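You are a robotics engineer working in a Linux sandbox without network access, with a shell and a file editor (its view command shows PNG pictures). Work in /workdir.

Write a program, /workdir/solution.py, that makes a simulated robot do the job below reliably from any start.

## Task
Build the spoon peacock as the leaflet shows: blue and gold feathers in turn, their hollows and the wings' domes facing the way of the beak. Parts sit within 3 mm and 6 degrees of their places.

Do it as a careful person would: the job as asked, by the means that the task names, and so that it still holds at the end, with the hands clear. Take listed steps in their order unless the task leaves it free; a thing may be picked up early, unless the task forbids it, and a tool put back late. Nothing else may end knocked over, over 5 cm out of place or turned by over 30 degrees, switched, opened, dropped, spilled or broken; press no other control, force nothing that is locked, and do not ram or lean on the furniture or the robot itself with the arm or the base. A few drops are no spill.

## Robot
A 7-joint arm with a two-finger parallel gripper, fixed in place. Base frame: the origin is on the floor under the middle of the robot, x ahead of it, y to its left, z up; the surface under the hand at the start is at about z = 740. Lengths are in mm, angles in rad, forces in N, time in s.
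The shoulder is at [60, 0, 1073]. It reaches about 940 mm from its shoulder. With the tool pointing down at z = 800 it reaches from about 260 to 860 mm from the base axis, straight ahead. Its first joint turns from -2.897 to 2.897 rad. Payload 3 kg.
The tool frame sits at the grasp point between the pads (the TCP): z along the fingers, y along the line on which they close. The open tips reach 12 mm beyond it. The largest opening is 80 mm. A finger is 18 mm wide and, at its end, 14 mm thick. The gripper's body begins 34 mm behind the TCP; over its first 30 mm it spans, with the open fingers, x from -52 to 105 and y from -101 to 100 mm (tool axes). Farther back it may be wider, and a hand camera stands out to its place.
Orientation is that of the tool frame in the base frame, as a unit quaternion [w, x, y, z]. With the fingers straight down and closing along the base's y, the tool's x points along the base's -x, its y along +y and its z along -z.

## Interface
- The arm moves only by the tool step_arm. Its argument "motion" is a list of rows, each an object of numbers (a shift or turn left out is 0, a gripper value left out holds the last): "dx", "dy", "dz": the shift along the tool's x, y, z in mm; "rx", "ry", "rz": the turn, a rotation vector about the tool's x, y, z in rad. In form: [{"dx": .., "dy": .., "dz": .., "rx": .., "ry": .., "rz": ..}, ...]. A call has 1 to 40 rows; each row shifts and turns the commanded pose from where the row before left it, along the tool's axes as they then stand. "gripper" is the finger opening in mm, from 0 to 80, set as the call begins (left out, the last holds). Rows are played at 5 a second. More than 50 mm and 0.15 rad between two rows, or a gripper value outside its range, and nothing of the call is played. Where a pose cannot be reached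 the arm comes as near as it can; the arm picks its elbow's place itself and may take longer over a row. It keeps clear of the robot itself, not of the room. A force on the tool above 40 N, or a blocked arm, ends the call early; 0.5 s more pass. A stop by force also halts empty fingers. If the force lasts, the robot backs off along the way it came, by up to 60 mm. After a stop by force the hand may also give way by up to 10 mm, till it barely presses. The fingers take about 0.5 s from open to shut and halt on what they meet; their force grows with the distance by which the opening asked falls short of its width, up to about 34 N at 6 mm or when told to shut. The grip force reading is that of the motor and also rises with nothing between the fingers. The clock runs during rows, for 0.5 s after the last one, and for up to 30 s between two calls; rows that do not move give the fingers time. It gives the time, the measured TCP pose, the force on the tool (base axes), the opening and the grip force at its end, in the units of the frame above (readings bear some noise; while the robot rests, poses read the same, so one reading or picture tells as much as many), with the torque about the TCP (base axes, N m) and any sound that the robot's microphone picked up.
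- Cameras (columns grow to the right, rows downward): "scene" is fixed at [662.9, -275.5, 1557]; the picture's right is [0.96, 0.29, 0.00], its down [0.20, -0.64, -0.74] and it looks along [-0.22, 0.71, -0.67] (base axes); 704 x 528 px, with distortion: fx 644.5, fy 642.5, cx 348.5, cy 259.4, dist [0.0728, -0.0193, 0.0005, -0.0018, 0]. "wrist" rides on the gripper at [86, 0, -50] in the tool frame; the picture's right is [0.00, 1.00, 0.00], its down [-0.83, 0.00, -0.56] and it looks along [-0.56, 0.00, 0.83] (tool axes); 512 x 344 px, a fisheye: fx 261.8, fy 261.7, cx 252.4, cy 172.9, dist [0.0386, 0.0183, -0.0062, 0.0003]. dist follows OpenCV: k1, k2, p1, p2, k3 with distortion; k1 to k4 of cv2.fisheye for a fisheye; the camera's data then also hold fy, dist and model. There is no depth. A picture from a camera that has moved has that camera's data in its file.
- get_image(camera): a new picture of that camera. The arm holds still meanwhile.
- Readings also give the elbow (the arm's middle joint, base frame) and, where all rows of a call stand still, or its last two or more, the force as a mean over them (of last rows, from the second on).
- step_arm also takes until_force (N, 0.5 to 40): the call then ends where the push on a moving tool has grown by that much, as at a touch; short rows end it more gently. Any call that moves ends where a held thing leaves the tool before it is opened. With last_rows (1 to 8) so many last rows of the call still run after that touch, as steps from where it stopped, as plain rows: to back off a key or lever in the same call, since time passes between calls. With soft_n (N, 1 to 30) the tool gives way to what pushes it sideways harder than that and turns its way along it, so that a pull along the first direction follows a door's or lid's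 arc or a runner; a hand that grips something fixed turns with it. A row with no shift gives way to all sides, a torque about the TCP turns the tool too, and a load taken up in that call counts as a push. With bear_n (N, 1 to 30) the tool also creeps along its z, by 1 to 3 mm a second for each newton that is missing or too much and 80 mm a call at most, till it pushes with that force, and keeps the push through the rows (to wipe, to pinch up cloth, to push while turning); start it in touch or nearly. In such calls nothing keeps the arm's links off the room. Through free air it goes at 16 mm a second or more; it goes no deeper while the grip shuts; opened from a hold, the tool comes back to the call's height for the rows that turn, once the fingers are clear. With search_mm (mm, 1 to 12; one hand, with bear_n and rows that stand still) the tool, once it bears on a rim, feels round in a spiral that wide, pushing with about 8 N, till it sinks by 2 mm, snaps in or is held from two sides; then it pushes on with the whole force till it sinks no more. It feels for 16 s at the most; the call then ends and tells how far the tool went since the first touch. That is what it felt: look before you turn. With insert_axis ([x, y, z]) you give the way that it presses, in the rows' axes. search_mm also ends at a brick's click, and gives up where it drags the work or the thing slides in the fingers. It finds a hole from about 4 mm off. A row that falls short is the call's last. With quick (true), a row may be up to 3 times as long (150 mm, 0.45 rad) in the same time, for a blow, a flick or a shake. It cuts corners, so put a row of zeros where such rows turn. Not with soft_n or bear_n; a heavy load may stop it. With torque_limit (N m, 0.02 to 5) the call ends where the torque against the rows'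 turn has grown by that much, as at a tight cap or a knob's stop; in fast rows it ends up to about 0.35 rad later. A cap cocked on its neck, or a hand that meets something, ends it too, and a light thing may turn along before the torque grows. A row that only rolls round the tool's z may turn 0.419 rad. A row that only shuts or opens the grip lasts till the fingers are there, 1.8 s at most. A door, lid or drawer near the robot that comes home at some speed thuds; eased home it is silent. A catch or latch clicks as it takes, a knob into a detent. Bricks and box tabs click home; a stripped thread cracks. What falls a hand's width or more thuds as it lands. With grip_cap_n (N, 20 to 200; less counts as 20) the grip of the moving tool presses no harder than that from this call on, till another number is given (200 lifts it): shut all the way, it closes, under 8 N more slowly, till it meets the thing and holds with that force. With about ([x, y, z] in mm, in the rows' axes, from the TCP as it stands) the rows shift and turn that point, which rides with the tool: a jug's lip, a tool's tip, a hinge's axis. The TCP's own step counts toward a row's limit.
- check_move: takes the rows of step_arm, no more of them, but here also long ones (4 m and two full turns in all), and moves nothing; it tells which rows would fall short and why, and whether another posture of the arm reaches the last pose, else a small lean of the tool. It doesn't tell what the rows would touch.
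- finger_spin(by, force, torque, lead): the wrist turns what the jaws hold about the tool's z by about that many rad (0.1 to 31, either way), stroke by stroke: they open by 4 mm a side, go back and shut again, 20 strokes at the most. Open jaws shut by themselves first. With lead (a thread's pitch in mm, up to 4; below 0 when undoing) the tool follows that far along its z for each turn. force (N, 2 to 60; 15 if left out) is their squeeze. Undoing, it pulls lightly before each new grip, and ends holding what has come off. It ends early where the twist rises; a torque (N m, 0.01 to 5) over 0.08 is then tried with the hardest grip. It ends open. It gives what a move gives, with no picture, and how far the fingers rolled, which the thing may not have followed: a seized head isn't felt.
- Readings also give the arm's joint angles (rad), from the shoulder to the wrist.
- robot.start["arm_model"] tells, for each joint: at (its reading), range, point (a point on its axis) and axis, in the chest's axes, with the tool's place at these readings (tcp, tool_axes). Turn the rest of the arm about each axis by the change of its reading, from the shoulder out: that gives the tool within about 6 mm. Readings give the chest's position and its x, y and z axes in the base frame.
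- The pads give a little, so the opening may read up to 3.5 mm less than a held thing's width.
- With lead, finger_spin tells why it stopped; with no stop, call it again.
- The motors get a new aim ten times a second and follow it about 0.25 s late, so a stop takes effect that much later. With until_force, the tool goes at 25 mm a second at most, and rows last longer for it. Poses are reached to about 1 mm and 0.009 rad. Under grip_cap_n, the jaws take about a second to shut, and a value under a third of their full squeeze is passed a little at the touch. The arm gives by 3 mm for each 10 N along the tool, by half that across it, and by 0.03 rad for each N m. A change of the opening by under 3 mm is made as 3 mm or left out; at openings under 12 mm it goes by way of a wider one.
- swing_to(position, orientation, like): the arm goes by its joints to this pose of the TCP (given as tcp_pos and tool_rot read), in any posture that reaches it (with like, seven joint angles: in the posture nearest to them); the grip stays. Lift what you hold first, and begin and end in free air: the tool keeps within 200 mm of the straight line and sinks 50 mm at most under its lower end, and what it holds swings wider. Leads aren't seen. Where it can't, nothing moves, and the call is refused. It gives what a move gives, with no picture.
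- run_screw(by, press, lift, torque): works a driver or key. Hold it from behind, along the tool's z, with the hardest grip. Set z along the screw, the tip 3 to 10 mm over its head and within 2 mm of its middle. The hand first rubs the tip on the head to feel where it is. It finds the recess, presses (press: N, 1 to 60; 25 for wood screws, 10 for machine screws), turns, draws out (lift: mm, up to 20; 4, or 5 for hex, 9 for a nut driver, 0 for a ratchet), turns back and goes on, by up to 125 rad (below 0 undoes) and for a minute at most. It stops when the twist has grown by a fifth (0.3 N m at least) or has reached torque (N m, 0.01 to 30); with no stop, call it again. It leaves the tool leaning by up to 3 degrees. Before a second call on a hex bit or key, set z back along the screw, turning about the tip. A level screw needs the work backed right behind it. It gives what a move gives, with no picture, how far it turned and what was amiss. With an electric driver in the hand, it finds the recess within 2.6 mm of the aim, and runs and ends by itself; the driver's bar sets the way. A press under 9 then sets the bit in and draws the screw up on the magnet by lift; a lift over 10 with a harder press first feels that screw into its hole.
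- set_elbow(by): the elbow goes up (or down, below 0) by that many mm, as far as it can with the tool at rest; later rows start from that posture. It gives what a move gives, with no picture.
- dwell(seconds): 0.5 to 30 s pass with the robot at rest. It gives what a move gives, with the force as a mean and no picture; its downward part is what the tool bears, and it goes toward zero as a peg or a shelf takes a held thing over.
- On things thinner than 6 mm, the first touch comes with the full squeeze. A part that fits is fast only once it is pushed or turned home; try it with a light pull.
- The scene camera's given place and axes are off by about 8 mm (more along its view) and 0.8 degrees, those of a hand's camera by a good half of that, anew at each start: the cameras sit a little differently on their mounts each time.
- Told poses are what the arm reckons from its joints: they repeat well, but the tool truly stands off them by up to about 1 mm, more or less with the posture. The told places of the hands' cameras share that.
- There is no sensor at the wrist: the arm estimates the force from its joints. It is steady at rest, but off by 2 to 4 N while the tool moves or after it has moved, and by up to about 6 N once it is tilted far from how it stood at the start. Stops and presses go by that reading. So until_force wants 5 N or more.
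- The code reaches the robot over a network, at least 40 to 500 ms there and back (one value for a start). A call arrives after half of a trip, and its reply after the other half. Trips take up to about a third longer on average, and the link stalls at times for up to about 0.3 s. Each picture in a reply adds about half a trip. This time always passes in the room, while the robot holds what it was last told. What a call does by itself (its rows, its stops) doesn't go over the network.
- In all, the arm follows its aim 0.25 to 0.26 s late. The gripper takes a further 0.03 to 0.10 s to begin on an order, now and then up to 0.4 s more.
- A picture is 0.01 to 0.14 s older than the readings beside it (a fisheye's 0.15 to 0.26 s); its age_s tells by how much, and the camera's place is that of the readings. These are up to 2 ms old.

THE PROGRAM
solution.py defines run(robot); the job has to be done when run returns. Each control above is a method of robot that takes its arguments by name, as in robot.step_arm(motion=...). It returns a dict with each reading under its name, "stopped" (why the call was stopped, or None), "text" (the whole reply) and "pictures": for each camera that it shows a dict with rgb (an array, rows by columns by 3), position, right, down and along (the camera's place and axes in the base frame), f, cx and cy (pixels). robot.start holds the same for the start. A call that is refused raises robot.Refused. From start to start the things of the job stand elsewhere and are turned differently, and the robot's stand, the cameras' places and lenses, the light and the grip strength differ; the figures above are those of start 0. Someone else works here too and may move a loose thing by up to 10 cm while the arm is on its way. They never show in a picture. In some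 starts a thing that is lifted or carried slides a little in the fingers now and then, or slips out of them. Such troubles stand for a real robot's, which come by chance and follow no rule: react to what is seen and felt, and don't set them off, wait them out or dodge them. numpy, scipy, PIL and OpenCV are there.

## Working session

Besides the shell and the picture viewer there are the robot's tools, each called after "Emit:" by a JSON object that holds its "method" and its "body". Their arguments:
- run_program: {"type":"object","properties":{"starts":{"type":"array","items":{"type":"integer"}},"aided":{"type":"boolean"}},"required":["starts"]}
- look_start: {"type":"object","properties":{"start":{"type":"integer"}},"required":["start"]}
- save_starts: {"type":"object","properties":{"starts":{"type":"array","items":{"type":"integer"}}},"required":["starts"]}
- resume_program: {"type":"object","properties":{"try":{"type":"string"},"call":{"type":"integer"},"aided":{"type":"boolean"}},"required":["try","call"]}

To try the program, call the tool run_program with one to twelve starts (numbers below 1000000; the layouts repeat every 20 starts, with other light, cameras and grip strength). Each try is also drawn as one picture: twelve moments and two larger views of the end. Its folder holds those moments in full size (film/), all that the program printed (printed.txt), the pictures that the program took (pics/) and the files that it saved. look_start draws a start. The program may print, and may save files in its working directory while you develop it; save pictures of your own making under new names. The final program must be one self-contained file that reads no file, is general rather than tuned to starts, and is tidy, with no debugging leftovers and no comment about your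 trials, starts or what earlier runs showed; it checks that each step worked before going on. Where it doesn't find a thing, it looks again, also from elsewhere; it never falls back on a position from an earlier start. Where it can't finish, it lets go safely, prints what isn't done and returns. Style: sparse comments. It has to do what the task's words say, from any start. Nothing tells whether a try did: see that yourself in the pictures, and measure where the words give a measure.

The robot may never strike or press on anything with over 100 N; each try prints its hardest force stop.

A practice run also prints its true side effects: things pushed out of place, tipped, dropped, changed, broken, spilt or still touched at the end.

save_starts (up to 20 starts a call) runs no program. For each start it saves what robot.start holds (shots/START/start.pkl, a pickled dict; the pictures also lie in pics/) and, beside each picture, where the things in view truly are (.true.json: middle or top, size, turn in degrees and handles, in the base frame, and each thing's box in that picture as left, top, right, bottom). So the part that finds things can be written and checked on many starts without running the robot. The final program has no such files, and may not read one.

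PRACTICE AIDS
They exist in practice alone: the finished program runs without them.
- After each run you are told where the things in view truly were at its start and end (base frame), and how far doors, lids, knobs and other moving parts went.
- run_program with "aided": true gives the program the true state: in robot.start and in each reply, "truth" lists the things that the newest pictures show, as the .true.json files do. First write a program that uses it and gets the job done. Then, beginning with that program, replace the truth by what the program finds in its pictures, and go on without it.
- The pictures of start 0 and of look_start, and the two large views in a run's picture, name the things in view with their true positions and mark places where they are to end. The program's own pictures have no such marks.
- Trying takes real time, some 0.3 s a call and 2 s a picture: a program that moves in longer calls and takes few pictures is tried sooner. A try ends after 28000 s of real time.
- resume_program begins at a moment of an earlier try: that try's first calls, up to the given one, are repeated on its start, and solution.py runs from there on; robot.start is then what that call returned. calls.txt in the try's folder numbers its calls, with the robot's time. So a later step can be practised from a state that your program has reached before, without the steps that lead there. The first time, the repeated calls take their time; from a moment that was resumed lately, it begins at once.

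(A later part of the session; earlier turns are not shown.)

```bash
cd /workdir; ls dev; cat dev/dbg.py; cat dev/run1.py; cat src/f_parts.py
```

```text
__pycache__
a.txt
all.sh
b.txt
ba11.py
ba11b.py
base.py
body.py
c.txt
cal11.pkl
cal11b.pkl
core.py
d.txt
dbg.py
drops.py
drops028.pkl
ed.py
exp.py
exp1.py
exp2.py
exp3.py
exphead.py
fake.py
fitneck.py
l10.py
lay.py
lg.py
lyings.pkl
lyings.py
pinches.py
refind.py
run1.py
run2.py
run3.py
run4.py
shapefit.py
sheet.py
shots.py
show.py
sim.py
simdrop.py
smoke.py
smoke2.py
survey.py
survey2.py
t1.py
t10.py
t10.sh
t11.py
t12.py
t13.py
t14.py
t15.py
t16.py
t17.py
t18.py
t19.py
t2.py
t20.py
t21.py
t22.py
t23.py
t24.py
t25.py
t26.py
t27.py
t28.py
t29.py
t3.py
t30.py
t31.py
t32.py
t33.py
t34.py
t35.py
t36.py
t37.py
t38.py
t39.py
t4.py
t40.py
t41.py
t42.py
t43.py
t44.py
t45.py
t46.py
t47.py
t48.py
t49.py
t5.py
t50.py
t51.py
t52.py
t53.py
t54.py
t55.py
t56.py
t57.py
t58.py
t59.py
t6.py
t60.py
t61.py
t62.py
t63.py
t7.py
t70.py
t71.py
t72.py
t73.py
t74.py
t75.py
t76.py
t77.py
t78.py
t8.py
t80.py
t81.py
t82.py
t9.py
vis.py
w0.pkl
w3.pkl
w31.pkl
w36.pkl
w39.pkl
w9.pkl
why.py
worlds.pkl
worlds.py
x80.py
import pickle, time, traceback, zlib, builtins
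np.set_printoptions(precision=1,suppress=True,linewidth=220)
def rig(robot):
    j=Job(robot); a=j.arm; log=open('log.txt','w'); out=open('shots.pkl','wb'); st=dict(n=0,calls=0,truth=[],t0=time.time())
    pickle.dump(robot.start,out)
    def say(*x): builtins.print(f"{a.reading['time']:6.1f} c{st['calls']}",*x,file=log,flush=True)
    j.say=say; j.st=st
    for name in ('step_arm','get_image','set_elbow','dwell','swing_to'):
        def mk(f,name):
            def g(**k):
                r=f(**k); st['calls']+=1
                if r.get('truth'): st['truth']=r['truth']
                if name=='step_arm':
                    odd=[l for l in r['text'].split('\n') if 'sound' in l or 'heard' in l or 'out of reach' in l]
                    if r['stopped'] or odd: say('   !',r['stopped'],str(odd)[:200],'F',r['force'],'open',r['opening'])
                return r
            return g
        setattr(robot,name,mk(getattr(robot,name),name))
    look=j.eye.look
    def look2():
        p=look(); p.n=st['n']; st['n']+=1
        pickle.dump(dict(data=p.lens,tool=p.tool,opening=p.opening,truth=st['truth'],mount=j.eye.mount,read={k:v for k,v in a.reading.items() if k!='pictures'},calls=st['calls'],
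            things=[(t.name,t.pose,t.rides(a)) for t in j.room.things]),out); out.flush(); return p
    j.eye.look=look2
    fit=j.eye.fit
    def fit2(pictures,slacks,*x,**k):
        b={t:t.local for t in slacks}; r=fit(pictures,slacks,*x,**k)
        if len(pictures)<5 and not st.get('mute'): say('   fit',[getattr(p,'n','c') for p in pictures],*[f'{t.name} {s:.2f} {untwist(inv(b[t])@t.local)}' for t,s in zip(slacks,r)])
        return r
    j.eye.fit=fit2
    push=j.push
    def push2(part,place):
        refit=j.refit
        def refit2(*x,**k):
            r=refit(*x,**k); say('     at',part.offset(place),'F',place.pose[:3,:3].T@a.force); return r
        j.refit=refit2
        try: return push(part,place)
        finally: del j.refit
    j.push=push2
    def truth(t):
        c=apply(t.pose,(t.shape.corners.min(0)+t.shape.corners.max(0))/2); T=[x for x in st['truth'] if t.name in x['name']]
        if not T: return ''
        x=min(T,key=lambda x:np.linalg.norm(c-x['centre'])); return f"truth {apply(inv(j.plinth.pose),x['centre'])} off {t.pose[:3,:3].T@(x['centre']-c)} tilt {x['tilt']} vs {np.degrees(np.arccos(t.pose[2,2].clip(-1,1))):.1f}"
    j.truth=truth
    def wrap(o,name,after=None):
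        f=getattr(o,name)
        def g(*x,**k):
            say(name,*[getattr(v,'name','') for v in x]); r=f(*x,**k)
            if after: after(r,*x)
            return r
        setattr(o,name,g)
    def state(p): return dict(parts=[(q.name,getattr(q.parent,'name',None),q.local) for q in j.parts])
    wrap(j,'survey'); wrap(j,'calibrate'); wrap(j,'find',lambda r,t,*x:say('  ',untwist(t.pose),truth(t)))
    wrap(j,'lay'); wrap(j,'press'); wrap(j,'withdraw'); wrap(j,'rake',lambda r,t:say('   raked to',t.pose[:3,3])); wrap(j,'unload'); wrap(j,'look_over')
    seize=a.seize
    def seize2(t,w):
        r=seize(t,w)
        if not r: say('   open',a.opening,'not',w)
        return r
    a.seize=seize2
    wrap(j,'set_plinth',lambda r:say('  ',untwist(j.plinth.pose)))
    wrap(j,'plan',lambda r,p,*x:say('   grip',p.grips.index(r[0]),'to',getattr(r[1].owner,'name',None),untwist(r[1].local)) if r else say('   grip none'))
    wrap(j,'take',lambda r,t,g:say('   open',a.opening,'err',untwist(t.local@g.pose),'q',np.array(a.reading['joint angles']),'F',a.force))
    wrap(j,'inspect',lambda r,p:say('  ',truth(p),'open',a.opening,'vs grip',untwist(p.local@st['grip'].pose)))
    creep=a.creep
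    def creep2(goals,point=(0,0,0),**k):
        go=a.go; tr=[]
        def go2(g,**kk):
            r=go(g,**kk); G=goals[min(len(tr),len(goals)-1)]; tr.append(G[:3,:3].T@(apply(G,point)-apply(a.pose,point))); return r
        a.go=go2
        try: r=creep(goals,point,**k)
        finally: del a.go
        say('   creep',*tr); return r
    a.creep=creep2
    def muted(name):
        f=getattr(j,name)
        def g(*x):
            st['mute']=1
            try: r=f(*x)
            finally: st['mute']=0
            say('   ',name,np.round(r,2)); return r
        setattr(j,name,g)
    muted('study'); muted('fit_held')
    fl=j.find_lying
    def fl2(p,spot):
        st['mute']=1; n=st['n']
        try: r=fl(p,spot)
        finally: st['mute']=0
        keep=p.pose; p.pose=r[1]; say('   lying',n,spot,round(r[0],2),r[1][2,:3],truth(p)); p.pose=keep; return r
    j.find_lying=fl2
    travel=a.travel
    def travel2(goal):
        try: travel(goal)
        except Trouble as e:
            pickle.dump(dict(goal=goal,aim=a.aim,read={k:v for k,v in a.reading.items() if k!='pictures'},mount=j.eye.mount,things=[(t.name,t.pose,t.rides(a)) for t in j.room.things]),open(f"route{st['calls']}.pkl",'wb')); raise
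        e=untwist(inv(a.aim)@a.pose)
        if np.linalg.norm(e[:3])>1.2: say('   drift',e)
    a.travel=travel2
    attempt=j.attempt
    def attempt2(step,*x,**k):
        def step2(*x):
            try: step(*x)
            except Trouble as e: say('TROUBLE',type(e).__name__,e,[f.name for f in traceback.extract_tb(e.__traceback__) if f.name not in('g','step2')],a.pose[:3,3]); raise
        return attempt(step2,*x,**k)
    j.attempt=attempt2
    take=j.take
    def take2(t,g): st['grip']=g; return take(t,g)
    j.take=take2
    wrap(j,'insert',lambda r,p,pl,m:say('  ',untwist(inv(pl.pose)@p.pose),'q',np.array(a.reading['joint angles']),'F',a.force))
    wrap(j,'study',lambda r,t:say('  ',t.offset(t.place) if getattr(t,'place',None) else '',truth(t)))
    seen=Counter()
    def quiet(*x):
        t=' '.join(map(str,x)); seen[t]+=1
        if seen[t]==1 and len(seen)<7 or t.startswith(('Not in','The pea','seated','Trace')): builtins.print(t[-330:])
    globals()['print']=quiet
    return j
def guarded(j,f):
    try: f()
    except Exception as e:
        j.say(traceback.format_exc()); print('Trace',traceback.format_exc()[-300:])
    print('seated',sum(j.seated(p) for p in j.parts),'real',round(time.time()-j.st['t0']),'pictures',j.st['n'])
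def run(robot):
    j=rig(robot)
    guarded(j,lambda:(j.build(),j.finish()))


# ---------------------------------------------------------------- the kit

X, Y = EYE[:2, :3]

# How parts lie when they do not stand in a place.
RESTS = {
    "fan": [rx(-90), EYE], "feather": [rx(-90), rx(90)], "tube": [rx(-90), EYE], "wing": [rx(-90), rx(90)], "crest": [rx(-90)],
    "neck": [ry(87.5) @ rz(-4.6), ry(-87.5) @ rz(4.6)],
    "body": [ry(80) @ rz(16), ry(-80) @ rz(-16), EYE, ry(68) @ rz(-35), ry(-68) @ rz(35), rx(-48), rx(48), rx(-125), rx(185)],
}

# The merit from which a match is beyond doubt, where it is not 0.8.
SURE = {"neck": 0.68, "body": 0.64, "fan": 0.7, "tube": 0.88}

# Where lying parts can be pinched: the point, the closing line, the width and how far the fingers may pass the point.
PINCHES = {
    "fan": [((0, 0, -13), X, 14.6, 6), ((0, 0, -19), X, 14.6, 6)],
    "feather": [((0, 0, 74), X, 6, 8), ((0, 0, 109), X, 28.4, 6)],
    "tube": [((0, 0, 27), X, 11.7, 5)],
    "body": [((0, -21.9, 65), X, 12.6, 5), ((24.8, 12.1, 59), Y, 6.9, 5), ((-24.8, 12.1, 59), Y, 6.9, 5),
             ((0, -21.9, 65), Y, 6.9, 5), ((0, 0, 36.2), X, 46.5, 7), ((0, 0, 36.2), Y, 69.6, 7)],
    "wing": [((0, 0, 49), X, 36.6, 6), ((0, 0, 22), X, 8, 8), ((0, 0, 12), X, 8, 8)],
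    "neck": [((0, -4, 99), Y, 6.9, 5), ((0, 0, 10), Y, 2, 4), ((0, 4.3, 57), Y, 3.6, 4)],
    "crest": [((0, 0, 46), X, 27, 4), ((0, 0, 19), X, 8, 4)],
}

# Coloured spots of the parts, and the channels by which their colour is told.
GOLD, BLUE, TEAL = (1, 0, -1), (-1, 0, 1), (-1, 1, 0)
TINTS = {"fan": ((0, 0, 25), GOLD), "gold feather": ((0, 3, 112), GOLD), "blue feather": ((0, 3, 112), BLUE),
         "tube": ((0, 0, 17), GOLD), "neck": ((0, -18, 80), GOLD), "crest": ((0, 0, 48), TEAL)}

# How far beside its place a part is aimed, try after try. What goes over a pin feels all around in each try.
ASIDE = (0, 0), (0, 0), (0, 1), (0, -1), (1.3, 0), (-1.3, 0)
AROUND = (0, 0), (0, -1.4), (0, 1.4), (1.3, -0.7), (-1.3, -0.7), (1.3, 0.7), (-1.3, 0.7), (0, -2.8), (0, 2.8)


class Place:
    """Where a part goes in along its -z: how deep, how far past home to aim, how far it is left to drop."""

    def __init__(self, owner, local, depth, push=1, drop=0):
        self.owner, self.local, self.depth, self.push, self.drop = owner, local, depth, push, drop
        self.key = owner, *local[:3, 3].round(1)

    @property
    def pose(self):
        return self.local if self.owner is None else self.owner.pose @ self.local

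    def turned(self, angle):
        return Place(self.owner, self.local @ rz(angle), self.depth, self.push, self.drop)


class Grip:
    """The tool's pose on a part, the part's width there and the opening to come with. A low grip touches the ground."""

    def __init__(self, pose, width, opening, cost=0.0, low=False):
        self.pose, self.width, self.opening, self.cost, self.low = pose, width, opening, cost, low


def make_grips(kind):
    def fanned(point, yaws, leans, width, opening, liked=0, tilt=0):
        return [Grip(shift(*point) @ rx(tilt) @ hand((0, 0, 0), yaw, lean), width, opening, abs(lean - liked) / 40)
                for yaw in yaws for lean in leans]

    return {
        "post": fanned((0, 38, 57), (0, 180, 90, -90), (0,), 10, 26),
        "pins": fanned((0, -16, 68), (90, -90), (0,), 30, 50) + fanned((0, -16, 68), (-90,), (15, 30), 30, 50),
        "pin tips": fanned((0, -16, 77), (90, -90), (0,), 30, 50) + fanned((0, -16, 77), (-90,), (15, 30), 30, 50),
        "socket": fanned((0, -37.9, 128), (-90,), (15, 25), 12.5, 26),
        "fan": fanned((0, 0, 30), (0, 180), (0, -15, 15, -30, -45, -58), 7.6, 24),
        "feather": fanned((0, 2.65, 116), (0, 180), (0, -15, 15, -30), 6.7, 26, tilt=1.7),
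        "tube": fanned((0, 0, 33), (-90, -70, -110, -50, -130), (20, 10, 30, 45), 11.4, 24, 20),
        "body": fanned((0, -21.9, 66), (-90,), (15, 25, 5), 12.5, 26, 15),
        "wing": fanned((0, -1, 60), (-90,), (30, 40), 34.6, 41, 30) + fanned((0, -1, 62.5), (-90,), (22, 15), 34, 41, 30)
        + fanned((0, -1, 62.5), (90,), (-22,), 34, 41, 30) + fanned((0, -3.7, 60), (0, 180), (0,), 8.5, 24, tilt=-2.2),
        "neck": fanned((0, -4, 100), (-90,), (30, 20, 40), 12.5, 26, 30)
        + fanned((0, -4, 100), (-90, 90), (0,), 12.5, 26, 30),
        "crest": fanned((0, 0, 31), (0, 180), (0, -15, 15), 4.2, 16),
    }[kind]


class Part(Thing):
    """A part of the peacock. While it stands in a place, rest is how it was last known to sit there.

    While it is held, trust is by how much a fit has to be better before it is believed to have slid.
    """

    def __init__(self, name, shapes, home, seat, lean):
        self.kind = name.split()[-1]
        super().__init__(name, shapes[self.kind])
        self.home, self.seat, self.grips = home, seat, make_grips(self.kind)
        self.tip = np.array([0, 0, self.shape.corners[:, 2].min()])
        self.tang = None if self.kind in ("fan", "tube", "body") else shapes["tang"]
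        self.pivot = shift(*self.tip) @ shift(z=8)
        self.play = {"fan": 0.25, "tube": 0.4, "body": 0.7}.get(self.kind, 1.7)
        self.place = self.rest = self.goal = self.down = None
        self.unsure = self.fallen = False
        self.trust, self.picks, self.snags, self.misses, self.searched = 0.0, 0, 0, Counter(), []
        if home:
            self.stand(home, rx(lean))

    def stand(self, place, lean=EYE):
        self.place, self.parent = place, place.owner
        self.local = self.rest = place.local @ self.pivot @ lean @ inv(self.pivot)
        self.grips = make_grips(self.kind)

    def lie(self, room):
        """Notes that the part lies loose, and works out the grips that its bed allows."""
        self.rest_on(None)
        self.place, self.grips = None, make_grips(self.kind)
        if self.kind == "tube":  # Either end can be its top, and any side its front.
            lying, outward = abs(self.pose[2, 2]) < 0.9, self.pose[:3, 3] * (1, 1, 0)
            if lying and (outward @ self.pose[:3, 2] < 0) == (self.snags % 4 < 2):
                self.pose = self.pose @ shift(z=34) @ rx(180)
            self.pose = self.pose @ rz(bearing((EYE[2, :3] if lying else -outward) @ self.pose[:3, :3]) + 90)
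        for rank, (point, axis, width, depth) in enumerate(PINCHES[self.kind]):
            point, closing = apply(self.pose, point), self.pose[:3, :3] @ axis
            dome_up = width > 20 and self.pose[2, 1] * {"feather": 1, "wing": -1}.get(self.kind, 0) > 0
            if dome_up or abs(closing[2]) > 0.6:
                continue
            if width > 40:
                closing = unit(closing * (1, 1, 0))
            down = unit(closing * closing[2] - (0, 0, 1))
            beside = point + np.outer(np.linspace(-1, 1, 9), closing) * (width / 2 + 20)
            ground = room.ground(beside)
            room_below = (beside[:, 2] - np.where(ground < point[2], ground, room.table)).min() / -down[2] - 1
            corner = frame(np.c_[np.cross(closing, down), closing, down], point + down * min(depth, room_below))
            for flip, lean in itertools.product((0, 180), (0, 25, 38, 46)):
                pose = corner @ rz(flip) @ ry(lean) @ shift(9.5 * np.sign(lean), 0, -12)
                x, y, z = apply(inv(pose) @ self.pose, self.shape.points).T
                y = y[(np.abs(x) < 9.5) & (np.abs(y) < width / 2 + 8) & (z < 13.5)]
                if len(y) and min(width - 3, 0.88 * width) < np.ptp(y) < width + 1:
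                    pose, opening = pose @ shift(y=(y.min() + y.max()) / 2), min(width + 13, 79)
                    if room.clearance([pose], opening, apply(self.pose, self.shape.skin))[0] > 0.3:
                        self.grips.append(Grip(inv(self.pose) @ pose, np.ptp(y), opening, rank / 2, room_below < depth - 1.5))

    def offset(self, place):
        """Where the part is, as a twist from its home in that place."""
        return untwist(inv(place.pose @ self.pivot) @ self.pose @ self.pivot)


def make_parts(shapes, block, rack, plinth):
    """The parts in the leaflet's order."""
    def part(name, home, seat, lean=0.0):
        parts.append(Part(name, shapes, home, seat, lean))
        return parts[-1]

    parts = []
    fan = part("fan", Place(block, shift(45, 70, 50), 28, 1, 17), Place(plinth, shift(0, 38, 68), 28, 12))
    for colour, y, slots in (("gold", -40, zip((-50, 0, 50), (-36, 0, 36))),
                             ("blue", 40, zip((-75, -25, 25, 75), (-54, -18, 18, 54)))):
        for x, angle in slots:
            part(f"{colour} feather", Place(rack, shift(x, y, 4), 16), Place(fan, ry(angle) @ shift(z=34), 20), -3.15)
    for x, side in ((20, -1), (70, 1)):
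        part("tube", Place(block, shift(x, 5, 20), 1), Place(plinth, shift(12 * side, -16, 28), 52, 0, 36))
    body = part("body", Place(block, shift(-65, 50, 20), 10), Place(plinth, shift(0, -16, 62), 18, 3))
    for x, side in ((-20, 1), (-75, -1)):
        part("wing", Place(block, shift(x, -70, 4), 16),
             Place(body, shift(28.3 * side, 12.1, 62.5) @ ry(45 * side) @ shift(z=-17), 17), 2.5)
    neck = part("neck", None, Place(body, shift(0, -21.9, 53), 17, 3))
    part("crest", Place(block, shift(30, -70, 4), 16), Place(neck, shift(0, -4, 88.5), 13.5, 2), 1.5)
    return parts
```

```bash
cd /workdir && awk '$2>740 && $2<1000' runs/037_start409/calls.txt | cut -c1-120 | tr '\n' ';'; cat runs/037_start409/pics/816_wrist.json
```

```text
431 740.2 s step_arm;432 740.3 s get_image;433 741.6 s step_arm;434 741.7 s get_image;435 748.1 s step_arm;436 752.1 s step_arm;437 752.3 s get_image;438 755.2 s step_arm;439 755.3 s get_image;440 759.9 s step_arm;441 760.0 s get_image;442 765.7 s step_arm;443 765.8 s get_image;444 769.8 s step_arm;445 769.9 s get_image;446 774.7 s step_arm;447 774.8 s get_image;448 782.8 s step_arm;449 787.8 s step_arm;450 789.7 s step_arm;451 791.9 s step_arm;452 792.9 s step_arm;453 798.7 s step_arm;454 800.7 s step_arm;455 806.0 s step_arm;456 806.1 s get_image;457 808.8 s step_arm;458 808.9 s get_image;459 815.4 s step_arm;460 815.5 s get_image;461 821.9 s step_arm;462 822.0 s get_image;463 825.0 s step_arm;464 825.1 s get_image;465 829.8 s step_arm;466 829.9 s get_image;467 836.1 s step_arm;468 836.2 s get_image;469 839.2 s step_arm;470 839.3 s get_image;471 844.3 s step_arm;472 844.4 s get_image;473 852.2 s step_arm;474 852.3 s get_image;475 858.2 s step_arm;476 858.3 s get_image;477 864.9 s step_arm;478 865.0 s get_image;479 873.9 s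 step_arm;480 874.0 s get_image;481 879.3 s step_arm;482 879.4 s get_image;483 888.1 s step_arm;484 888.2 s get_image;485 891.2 s step_arm;486 891.3 s get_image;487 896.3 s step_arm;488 896.4 s get_image;489 904.3 s step_arm;490 904.4 s get_image;491 907.4 s step_arm;492 907.5 s get_image;493 912.5 s step_arm;494 912.6 s get_image;495 921.8 s step_arm;496 921.9 s get_image;497 925.2 s step_arm;498 925.3 s get_image;499 930.1 s step_arm;500 930.2 s get_image;501 937.7 s step_arm;502 937.8 s get_image;503 942.9 s step_arm;504 943.0 s get_image;505 948.8 s step_arm;506 948.9 s get_image;507 958.8 s step_arm;508 958.9 s get_image;509 963.7 s step_arm;510 965.1 s set_elbow;511 965.2 s get_image;512 969.8 s step_arm;513 969.9 s get_image;514 975.4 s step_arm;515 978.8 s step_arm;516 978.9 s get_image;517 981.2 s step_arm;518 981.3 s get_image;519 983.9 s step_arm;520 984.0 s get_image;521 986.3 s step_arm;522 986.4 s get_image;523 989.5 s step_arm;524 989.6 s get_image;525 993.1 s step_arm;526 993.2 s get_image;527 996.1 s step_arm;528 996.2 s get_image;{"position": [206.7, 148.4, 948.1], "right": [-0.0431, 0.999, -0.0002], "down": [0.999, 0.0432, 0.0175], "along": [0.0174, 0.0005, -0.9998], "f": 261.8, "cx": 252.4, "cy": 172.9, "fy": 261.7, "dist": [0.0386, 0.0183, -0.0062, 0.0003], "model": "fisheye", "age_s": 0.202}
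```

```bash
cd /workdir && python - <<'E'
import glob,os,numpy as np
from PIL import Image,ImageDraw
fs=sorted(glob.glob('runs/037_start409/pics/*_wrist.png'))
print(len(fs)); 
names=[os.path.basename(f)[:3] for f in fs]
calls=[l.split() for l in open('runs/037_start409/calls.txt')]
g=[c for c in calls if c[-1]=='get_image']
print(len(g))
pair=list(zip(fs[-len(g):],g))
sel=[(f,c) for f,c in pair if 700<float(c[1])<900]
W=Image.new('RGB',(384*5,258*((len(sel)+4)//5)))
for i,(f,c) in enumerate(sel):
    im=Image.open(f).resize((384,258)); ImageDraw.Draw(im).text((4,4),f"{os.path.basename(f)[:3]} c{c[0]} {c[1]}",fill='yellow'); W.paste(im,(384*(i%5),258*(i//5)))
W.save('v/a.png')
E
cat src/i_handle.py
```

```text
302
301

    # ------------------------------------------------------------ handling

    def righted(self, thing, grip):
        """The pose that the jaws give a part with play: it keeps only its turn about their line."""
        if not isinstance(thing, Part) or not thing.place:
            return thing.pose
        offset, closing = thing.offset(thing.place), grip.pose[:3, 1]
        offset[3:] = closing * (closing @ offset[3:])
        return thing.place.pose @ thing.pivot @ twist(offset) @ inv(thing.pivot)

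    def take(self, thing, grip):
        """Looks from above, looks again from close, and closes the fingers on the thing."""
        arm = self.arm

        def before(distance):
            return self.righted(thing, grip) @ grip.pose @ shift(z=-distance)

        top = max(apply(t.pose, t.shape.corners)[:, 2].max() for t in self.group(thing.stack()[0]))
        if abs(arm.opening - grip.opening) > 2.5:
            arm.grip(grip.opening)
        above = [raised(before(30), max(15, top + 35 - before(30)[2, 3])), raised(before(30), 15)]
        grip.cost += 3  # Should this fail, another grip is preferred.
        arm.reach([*self.usable(above, 8, 0.05), before(45)])
        pictures = [self.eye.look()]
        self.refit(pictures, thing)
        if arm.go(before(30), step=15, until_force=10):
            pictures.append(self.eye.look())
            self.refit(pictures, thing)
            if arm.creep([raised(before(distance), 2 * grip.low) for distance in (10, 0)], tolerance=0.7):
                if grip.low:
                    arm.go(raised(arm.aim, -9), step=1, until_force=8)
                    arm.go(arm.pose)
                thing.pose = self.righted(thing, grip)
                if arm.seize(thing, grip.width):
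                    thing.local = twist(untwist(thing.local @ grip.pose) * (1, 0, 1, 0, 1, 0)) @ inv(grip.pose)
                    return
                arm.grip(grip.opening)
        arm.go(arm.aim @ shift(z=-40), step=15)
        raise self.lose(thing, "did not get between the fingers")

    def pick(self, part, grip):
        """Takes the part and draws it out of its place; lets go again if the holder does not stay behind."""
        arm, place = self.arm, part.place
        self.take(part, grip)
        start, part.place, part.unsure, part.trust = arm.aim, None, place is None, 0.05
        part.grips.append(Grip(inv(part.local), grip.width, grip.opening))
        part.down, part.picks = -arm.pose[2, :3], part.picks + 1
        way = place.pose[:3, 2] if place else EYE[2, :3]
        lift = place.depth if place else 0
        arm.play([shift(*way * height) @ start for height in [*np.arange(4, lift + 8, 4), lift + 15] + [lift + 26] * 2])
        try:
            if place:
                self.refit([self.eye.look()], place.owner)
        except Moved:
            arm.go(start, step=4, until_force=10)
            self.let_go(part, place)
            raise

    def let_go(self, part, place):
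        self.arm.go(self.arm.pose)
        self.arm.release(part.grips[-1].opening, place.owner)
        if place.depth:
            part.stand(part.seat if place.key == part.seat.key else place)
        else:
            part.pose = self.room.settled(part.shape, part.pose, 10)
            part.lie(self.room)
        self.arm.go(self.arm.aim @ shift(z=-45), step=15)

    def lay(self, part, beds):
        goals = [bed.pose @ inv(part.local) for bed in beds]
        index = self.arm.reach([raised(goal, 25) for goal in goals])
        self.arm.go(raised(goals[index], -3.5), step=5, until_force=8)
        self.let_go(part, beds[index])
        self.forget(part)

    def rake(self, part):
        arm = self.arm
        pose, move = self.raking(part)
        arm.grip(0)
        arm.travel(pose @ shift(z=-30))
        arm.go(raised(pose, 7), step=10, until_force=10)
        arm.go(raised(pose, -7), step=1.5, until_force=8)
        arm.go(raised(arm.pose, -2.5))
        start = arm.aim
        arm.go(shift(*move) @ start, step=5, until_force=14)
        part.pose = shift(*(arm.pose - start)[:2, 3]) @ part.pose
        self.forget(part)
        arm.go(raised(arm.pose, 6), raised(arm.pose, 6) @ shift(z=-30), step=10)

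    def fit_held(self, picture, part, swing):
        """Fits the part in the fingers, also as if it had slid downward. Returns how far its tip is from where it was."""
        start, results = part.local, []
        down = unit((part.down - self.arm.pose[2, :3]) * (1, 0, 1))
        roll = 6 if self.arm.width > 20 else 0.9  # A bowl that is held by its rim can roll.
        for slide in (0, 2, 6, 10, 14, 18):
            part.local = shift(*down * slide) @ start
            spread = (0.7, 0.9, 2.5, 2, 1.5 * swing, roll) if slide else (0.4, 0.5, 0.4, 1.2, swing, 0.7)
            pivot = inv(part.local) @ ry(np.degrees(np.arctan2(down[0], down[2])))
            score = self.eye.fit([picture], {part: (spread, pivot)})[0]
            results.append((score - part.trust * np.sign(slide), part.local))
        part.local = max(results, key=lambda result: result[0])[1]
        return np.linalg.norm(apply(part.local, part.tip) - apply(start, part.tip))

    def inspect(self, part):
        """Measures how the part sits in the fingers, with the white leaflet behind it where that is in reach."""
        arm, sheet = self.arm, self.leaflet.pose
        tip = apply(part.local, part.tip)
        options = []
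        spots = itertools.product((-130, -60, 0, 60, 130), (70, 130))
        for (x, height), lean, distance in itertools.product(spots, range(0, 61, 15), (60, 110, 170)):
            tool = sheet @ hand((0, 0, 0), -90, lean)
            sight = tool[:3, :3] @ unit(tip - self.eye.mount[:3, 3])
            spot = apply(sheet, (x, height / np.tan(np.radians(60)), height))
            tool = shift(*(spot - distance * sight - apply(tool, tip))) @ tool
            if sight[2] < -0.15:
                hang = 250 * (1 - (tool @ part.local)[2, 2])
                options.append((distance + hang + abs(x) / 3 + np.linalg.norm((tool - arm.pose)[:3, 3]) / 4, tool))
        poses = [tool for _, tool in sorted(options, key=lambda option: option[0])]
        steps = [shift(*sheet[:3, :3] @ step) for step in ((0, 0, 0), (13, 0, 17), (-13, 0, 32))]
        poses = (pose for pose in self.usable(poses, 26) if len(list(self.usable(steps @ pose, 15))) == 3)
        try:
            arm.reach(itertools.islice(poses, 0, 12, 4))
        except NoWay:
            steps = []
        pose, pictures = arm.aim, [self.eye.look()]
        for step in steps[1:]:
            arm.go(step @ pose)
            pictures.append(self.eye.look())
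        # The print moves from picture to picture and the part does not, so the brightest of them wipes the print out.
        blank = Picture({**pictures[0].lens, "rgb": np.max([p.rgb for p in pictures], axis=0)}, arm.pose, arm.opening)
        moved = self.fit_held(blank, part, 1.3)
        if moved > 3:
            self.eye.fit([blank], {part: self.slack(part)})
        elif moved < 2:
            part.trust = max(part.trust, 0.05)
        if part.tang:
            shape, part.shape = part.shape, part.tang
            self.eye.fit([blank], {part: ((0, 0, 0, 0.3, 1.5, 0), inv(part.local))})
            part.shape = shape
        part.grips[-1].pose, arm.width, part.unsure = inv(part.local), arm.opening, False

    def insert(self, part, place, failures):
        """Brings the part over its place by eye and pushes it in.

        The camera is poor at telling how far off the tip is. The height at which a miss is stopped tells that.
        """
        arm, measured = self.arm, part.local
        sight = unit(apply(measured, part.tip) - self.eye.mount[:3, 3])
        steepness = -sight @ measured[:3, 2]

        def over(height):
            return place.pose @ shift(z=height) @ inv(part.local)

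        arm.travel(over(place.depth + 28))
        pictures = [self.eye.look()]
        self.refit(pictures, place.owner)
        slid = abs(arm.opening - arm.width) > 0.35 or not failures and self.fit_held(pictures[0], part, 0.6) > 4
        part.local, part.unsure = measured, True
        if slid:
            part.trust = 0
            raise Trouble(f"the {part.name} seems to have slid in the fingers")
        tries = AROUND if part.kind in ("tube", "body") else [ASIDE[part.misses[place.key] % len(ASIDE)]]
        if arm.go(over(place.depth + 11), step=5 if part.trust else 2, until_force=10):
            self.refit(pictures + [self.eye.look()], place.owner)
            for aside in tries:
                part.local = shift(*measured[:3, :2] @ aside) @ measured
                free = arm.creep([over(place.depth + gap) for gap in (5.5, 1.5)], apply(part.local, part.tip))
                if free:
                    self.push(part, place)
                if part.offset(place)[2] < max(place.drop + 2.5, place.depth - 5.5):
                    return self.let_go(part, place)
                if not free or aside is tries[-1]:
                    break
                arm.go(raised(arm.pose, 6), step=3)
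        error = part.offset(place)[2] - place.depth
        if part.tang and place is part.seat:
            error = max(error, 0)
        part.local = shift(*error * (sight / steepness if steepness > 0.5 else -measured[:3, 2])) @ measured
        part.trust = 0.12
        part.misses[place.key] += 1
        self.withdraw(part, place)
        raise Trouble(f"the {part.name} did not go in")

    def push(self, part, place):
        """Pushes the held part in by stages, and watches whether the place gives way."""
        arm, height = self.arm, part.offset(place)[2]
        for stage in range(3):
            entering = height > place.depth - 2.5
            goal = place.depth - 5.5 - place.push / 2 if entering else place.drop - place.push
            arm.go(shift(*place.pose[:3, 2] * (goal - height)) @ arm.aim, step=1.2 if entering else 3,
                   until_force=8 + 2 * place.push)
            try:
                self.refit([self.eye.look()], place.owner, 1.5)
            except Moved:
                self.withdraw(part, place)
                raise
            height = part.offset(place)[2]
            if not place.drop + 1.5 < height < place.depth - 2.5:
                break

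    def withdraw(self, part, place):
        rise = max(10, place.depth + 26 - part.offset(place)[2])
        self.arm.go(shift(*place.pose[:3, 2] * rise) @ self.arm.aim, step=6)

    def press(self, part):
        """Takes a part that stands too high in its seat and pushes it home."""
        grip = part.grips[(self.rate_at(part) * self.rate_at(part, part.seat)).argmax()]
        self.take(part, grip)
        part.grips.append(grip)
        self.push(part, Place(part.seat.owner, part.seat.local, part.seat.depth + 20, part.seat.push + 1))
        self.let_go(part, part.seat)

    def set_plinth(self):
        """Brings the plinth to where the hand has room for all that is left to do."""
        self.site = self.plinth.pose
        plan = self.plinth_plan()
        if plan is None:
            return self.study(self.plinth)
        self.site = plan[1][-1]
        self.move_plinth(*plan)

    def move_plinth(self, grip, way):
        arm, plinth = self.arm, self.plinth
        lift = 0 if self.body.rides(plinth) else 7
        self.take(plinth, grip)
        poses = [raised(pose, lift) @ grip.pose for pose in way]
        there, steps = False, poses[::2 if lift else 1] + poses[-1:] * 2
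        with suppress(Slipped):
            arm.go(poses[0], step=3)
            there = all(arm.play(steps[k:k + 5]) for k in range(0, len(steps), 5))
        with suppress(Slipped):
            arm.go(raised(arm.aim, poses[0][2, 3] - lift - arm.aim[2, 3]), step=2, until_force=20)
        arm.release(grip.opening, None)
        plinth.pose = shift(*plinth.pose[:2, 3], way[0][2, 3]) @ rz(bearing(plinth.pose[:, 0]))
        arm.go(arm.aim @ shift(z=-50))
        self.study(plinth)
        if not there:
            raise Trouble("the plinth did not get to its place")

    # ------------------------------------------------------------ the steps

    def park(self, part):
        """Lays a loose part aside if the tail would grow over it."""
        if self.access(part) < 0.3:
            grip, beds = self.parking(part)
            self.pick(part, grip)
            self.lay(part, beds)

    def make_room(self, part):
        """Moves the plinth out of the hand's way or, where that does not help, draws a lying part into the open."""
        if part.place:
            return self.set_plinth()
        part.snags += 1
        plan = part.snags % 2 and self.plinth_aside(part)
        if plan:
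            self.move_plinth(*plan)
            self.forget(part)
        else:
            self.rake(part)

    def seated(self, part):
        return part in self.room.things and part.place is part.seat and (inv(part.seat.local) @ part.rest)[2, 3] < 2

    def advance(self, part, failures):
        """Takes the part one place further."""
        if part.place is part.seat:
            self.press(part)
        else:
            if self.arm.held is not part:
                plan = self.plan(part, failures)
                if plan is None or not part.place and failures % 4 == 3:
                    return self.make_room(part)
                part.goal, failures = plan[1], 0
                self.pick(part, plan[0])
            unsure = part.unsure and part.goal.depth
            if unsure:
                self.inspect(part)
            if unsure or failures:
                part.goal = (self.plan(part, failures) or (None, part.goal))[1]
            if not part.goal.depth:
                return self.lay(part, [part.goal])
            self.insert(part, part.goal, failures)
        if self.study(part) < 0.3:
            raise self.lose(part, "is not where it was put")

    def look_over(self):
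        """Looks whether all that can come loose is still in its seat."""
        pictures = self.look_at(apply(self.plinth.pose, (0, 0, 130)), 260, ((-45, 15), (0, 30), (45, 15)))
        self.refit(pictures, self.plinth)
        for part in self.parts:
            if part.kind not in ("fan", "tube") and self.refit(pictures, part) < 0.3 and self.study(part) < 0.3:
                raise self.lose(part, "has left its seat")

    def unload(self):
        """Sets down what the hand holds."""
        arm, part = self.arm, self.arm.held
        beds = self.beds(part) if isinstance(part, Part) else []
        with suppress(NoWay):
            return self.lay(part, ranked(beds, [self.rate_at(part, bed)[-1] for bed in beds]))
        arm.go(raised(arm.aim, TABLE - 3 - lowest(part.shape, part.pose)), step=5, until_force=8)
        arm.release(min(arm.opening + 14, 80), None)
        self.forget(part)
        arm.go(arm.aim @ shift(z=-45), step=15)

    def attempt(self, step, *arguments, ready=False):
        """Runs a step, unless ready only once everything has been found; returns whether it worked."""
        try:
            if not ready:
                self.take_stock()
            step(*arguments)
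            return True
        except Slipped as slip:
            print(slip)
            if self.arm.held:
                self.attempt(self.unload, ready=True)
            else:
                self.forget(slip.thing)
        except (Trouble, ValueError) as trouble:
            print(trouble)
            self.stale |= isinstance(trouble, Moved)
        return False

    def build(self):
        if not any(self.attempt(self.set_plinth) for _ in range(10)):
            return
        for _ in range(3):
            self.attempt(self.park, self.neck)
            if self.arm.held:
                self.attempt(self.unload, ready=True)
        tries, failures = Counter(), 0
        while max(tries.values(), default=0) < 30 and self.losses < 5:
            part, held = next((p for p in self.parts if not self.seated(p)), None), self.arm.held
            displaced = np.linalg.norm((self.plinth.pose - self.site)[:2] * (100, 100, 0, 1)) > 30
            tries[part] += 1
            if held and (held is not part or failures > 5):
                self.attempt(self.unload, ready=True)
            elif self.stale:
                self.attempt(self.take_stock)
            elif part and part.place and not held and displaced:
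                self.attempt(self.set_plinth)
            elif part:
                worked = self.attempt(self.advance, part, failures)
                failures = 0 if worked else 1 if self.arm.held is not held else failures + 1
            elif self.attempt(self.look_over):
                return

    def finish(self):
        """Empties the hand, draws it back and tells what is not done."""
        for _ in range(3):
            if self.arm.held:
                self.attempt(self.unload, ready=True)
        self.attempt(self.arm.travel, rz(bearing(self.finder.centre)) @ hand((430, 0, TABLE + 380), 180), ready=True)
        missing = [part.name for part in self.parts if not self.seated(part)]
        print("Not in place: " + ", ".join(missing) if missing else "The peacock is built.")


def run(robot):
    job = Job(robot)
    try:
        job.build()
    except robot.Refused as refusal:
        print("a call was refused:", refusal)
    finally:
        job.finish()
```

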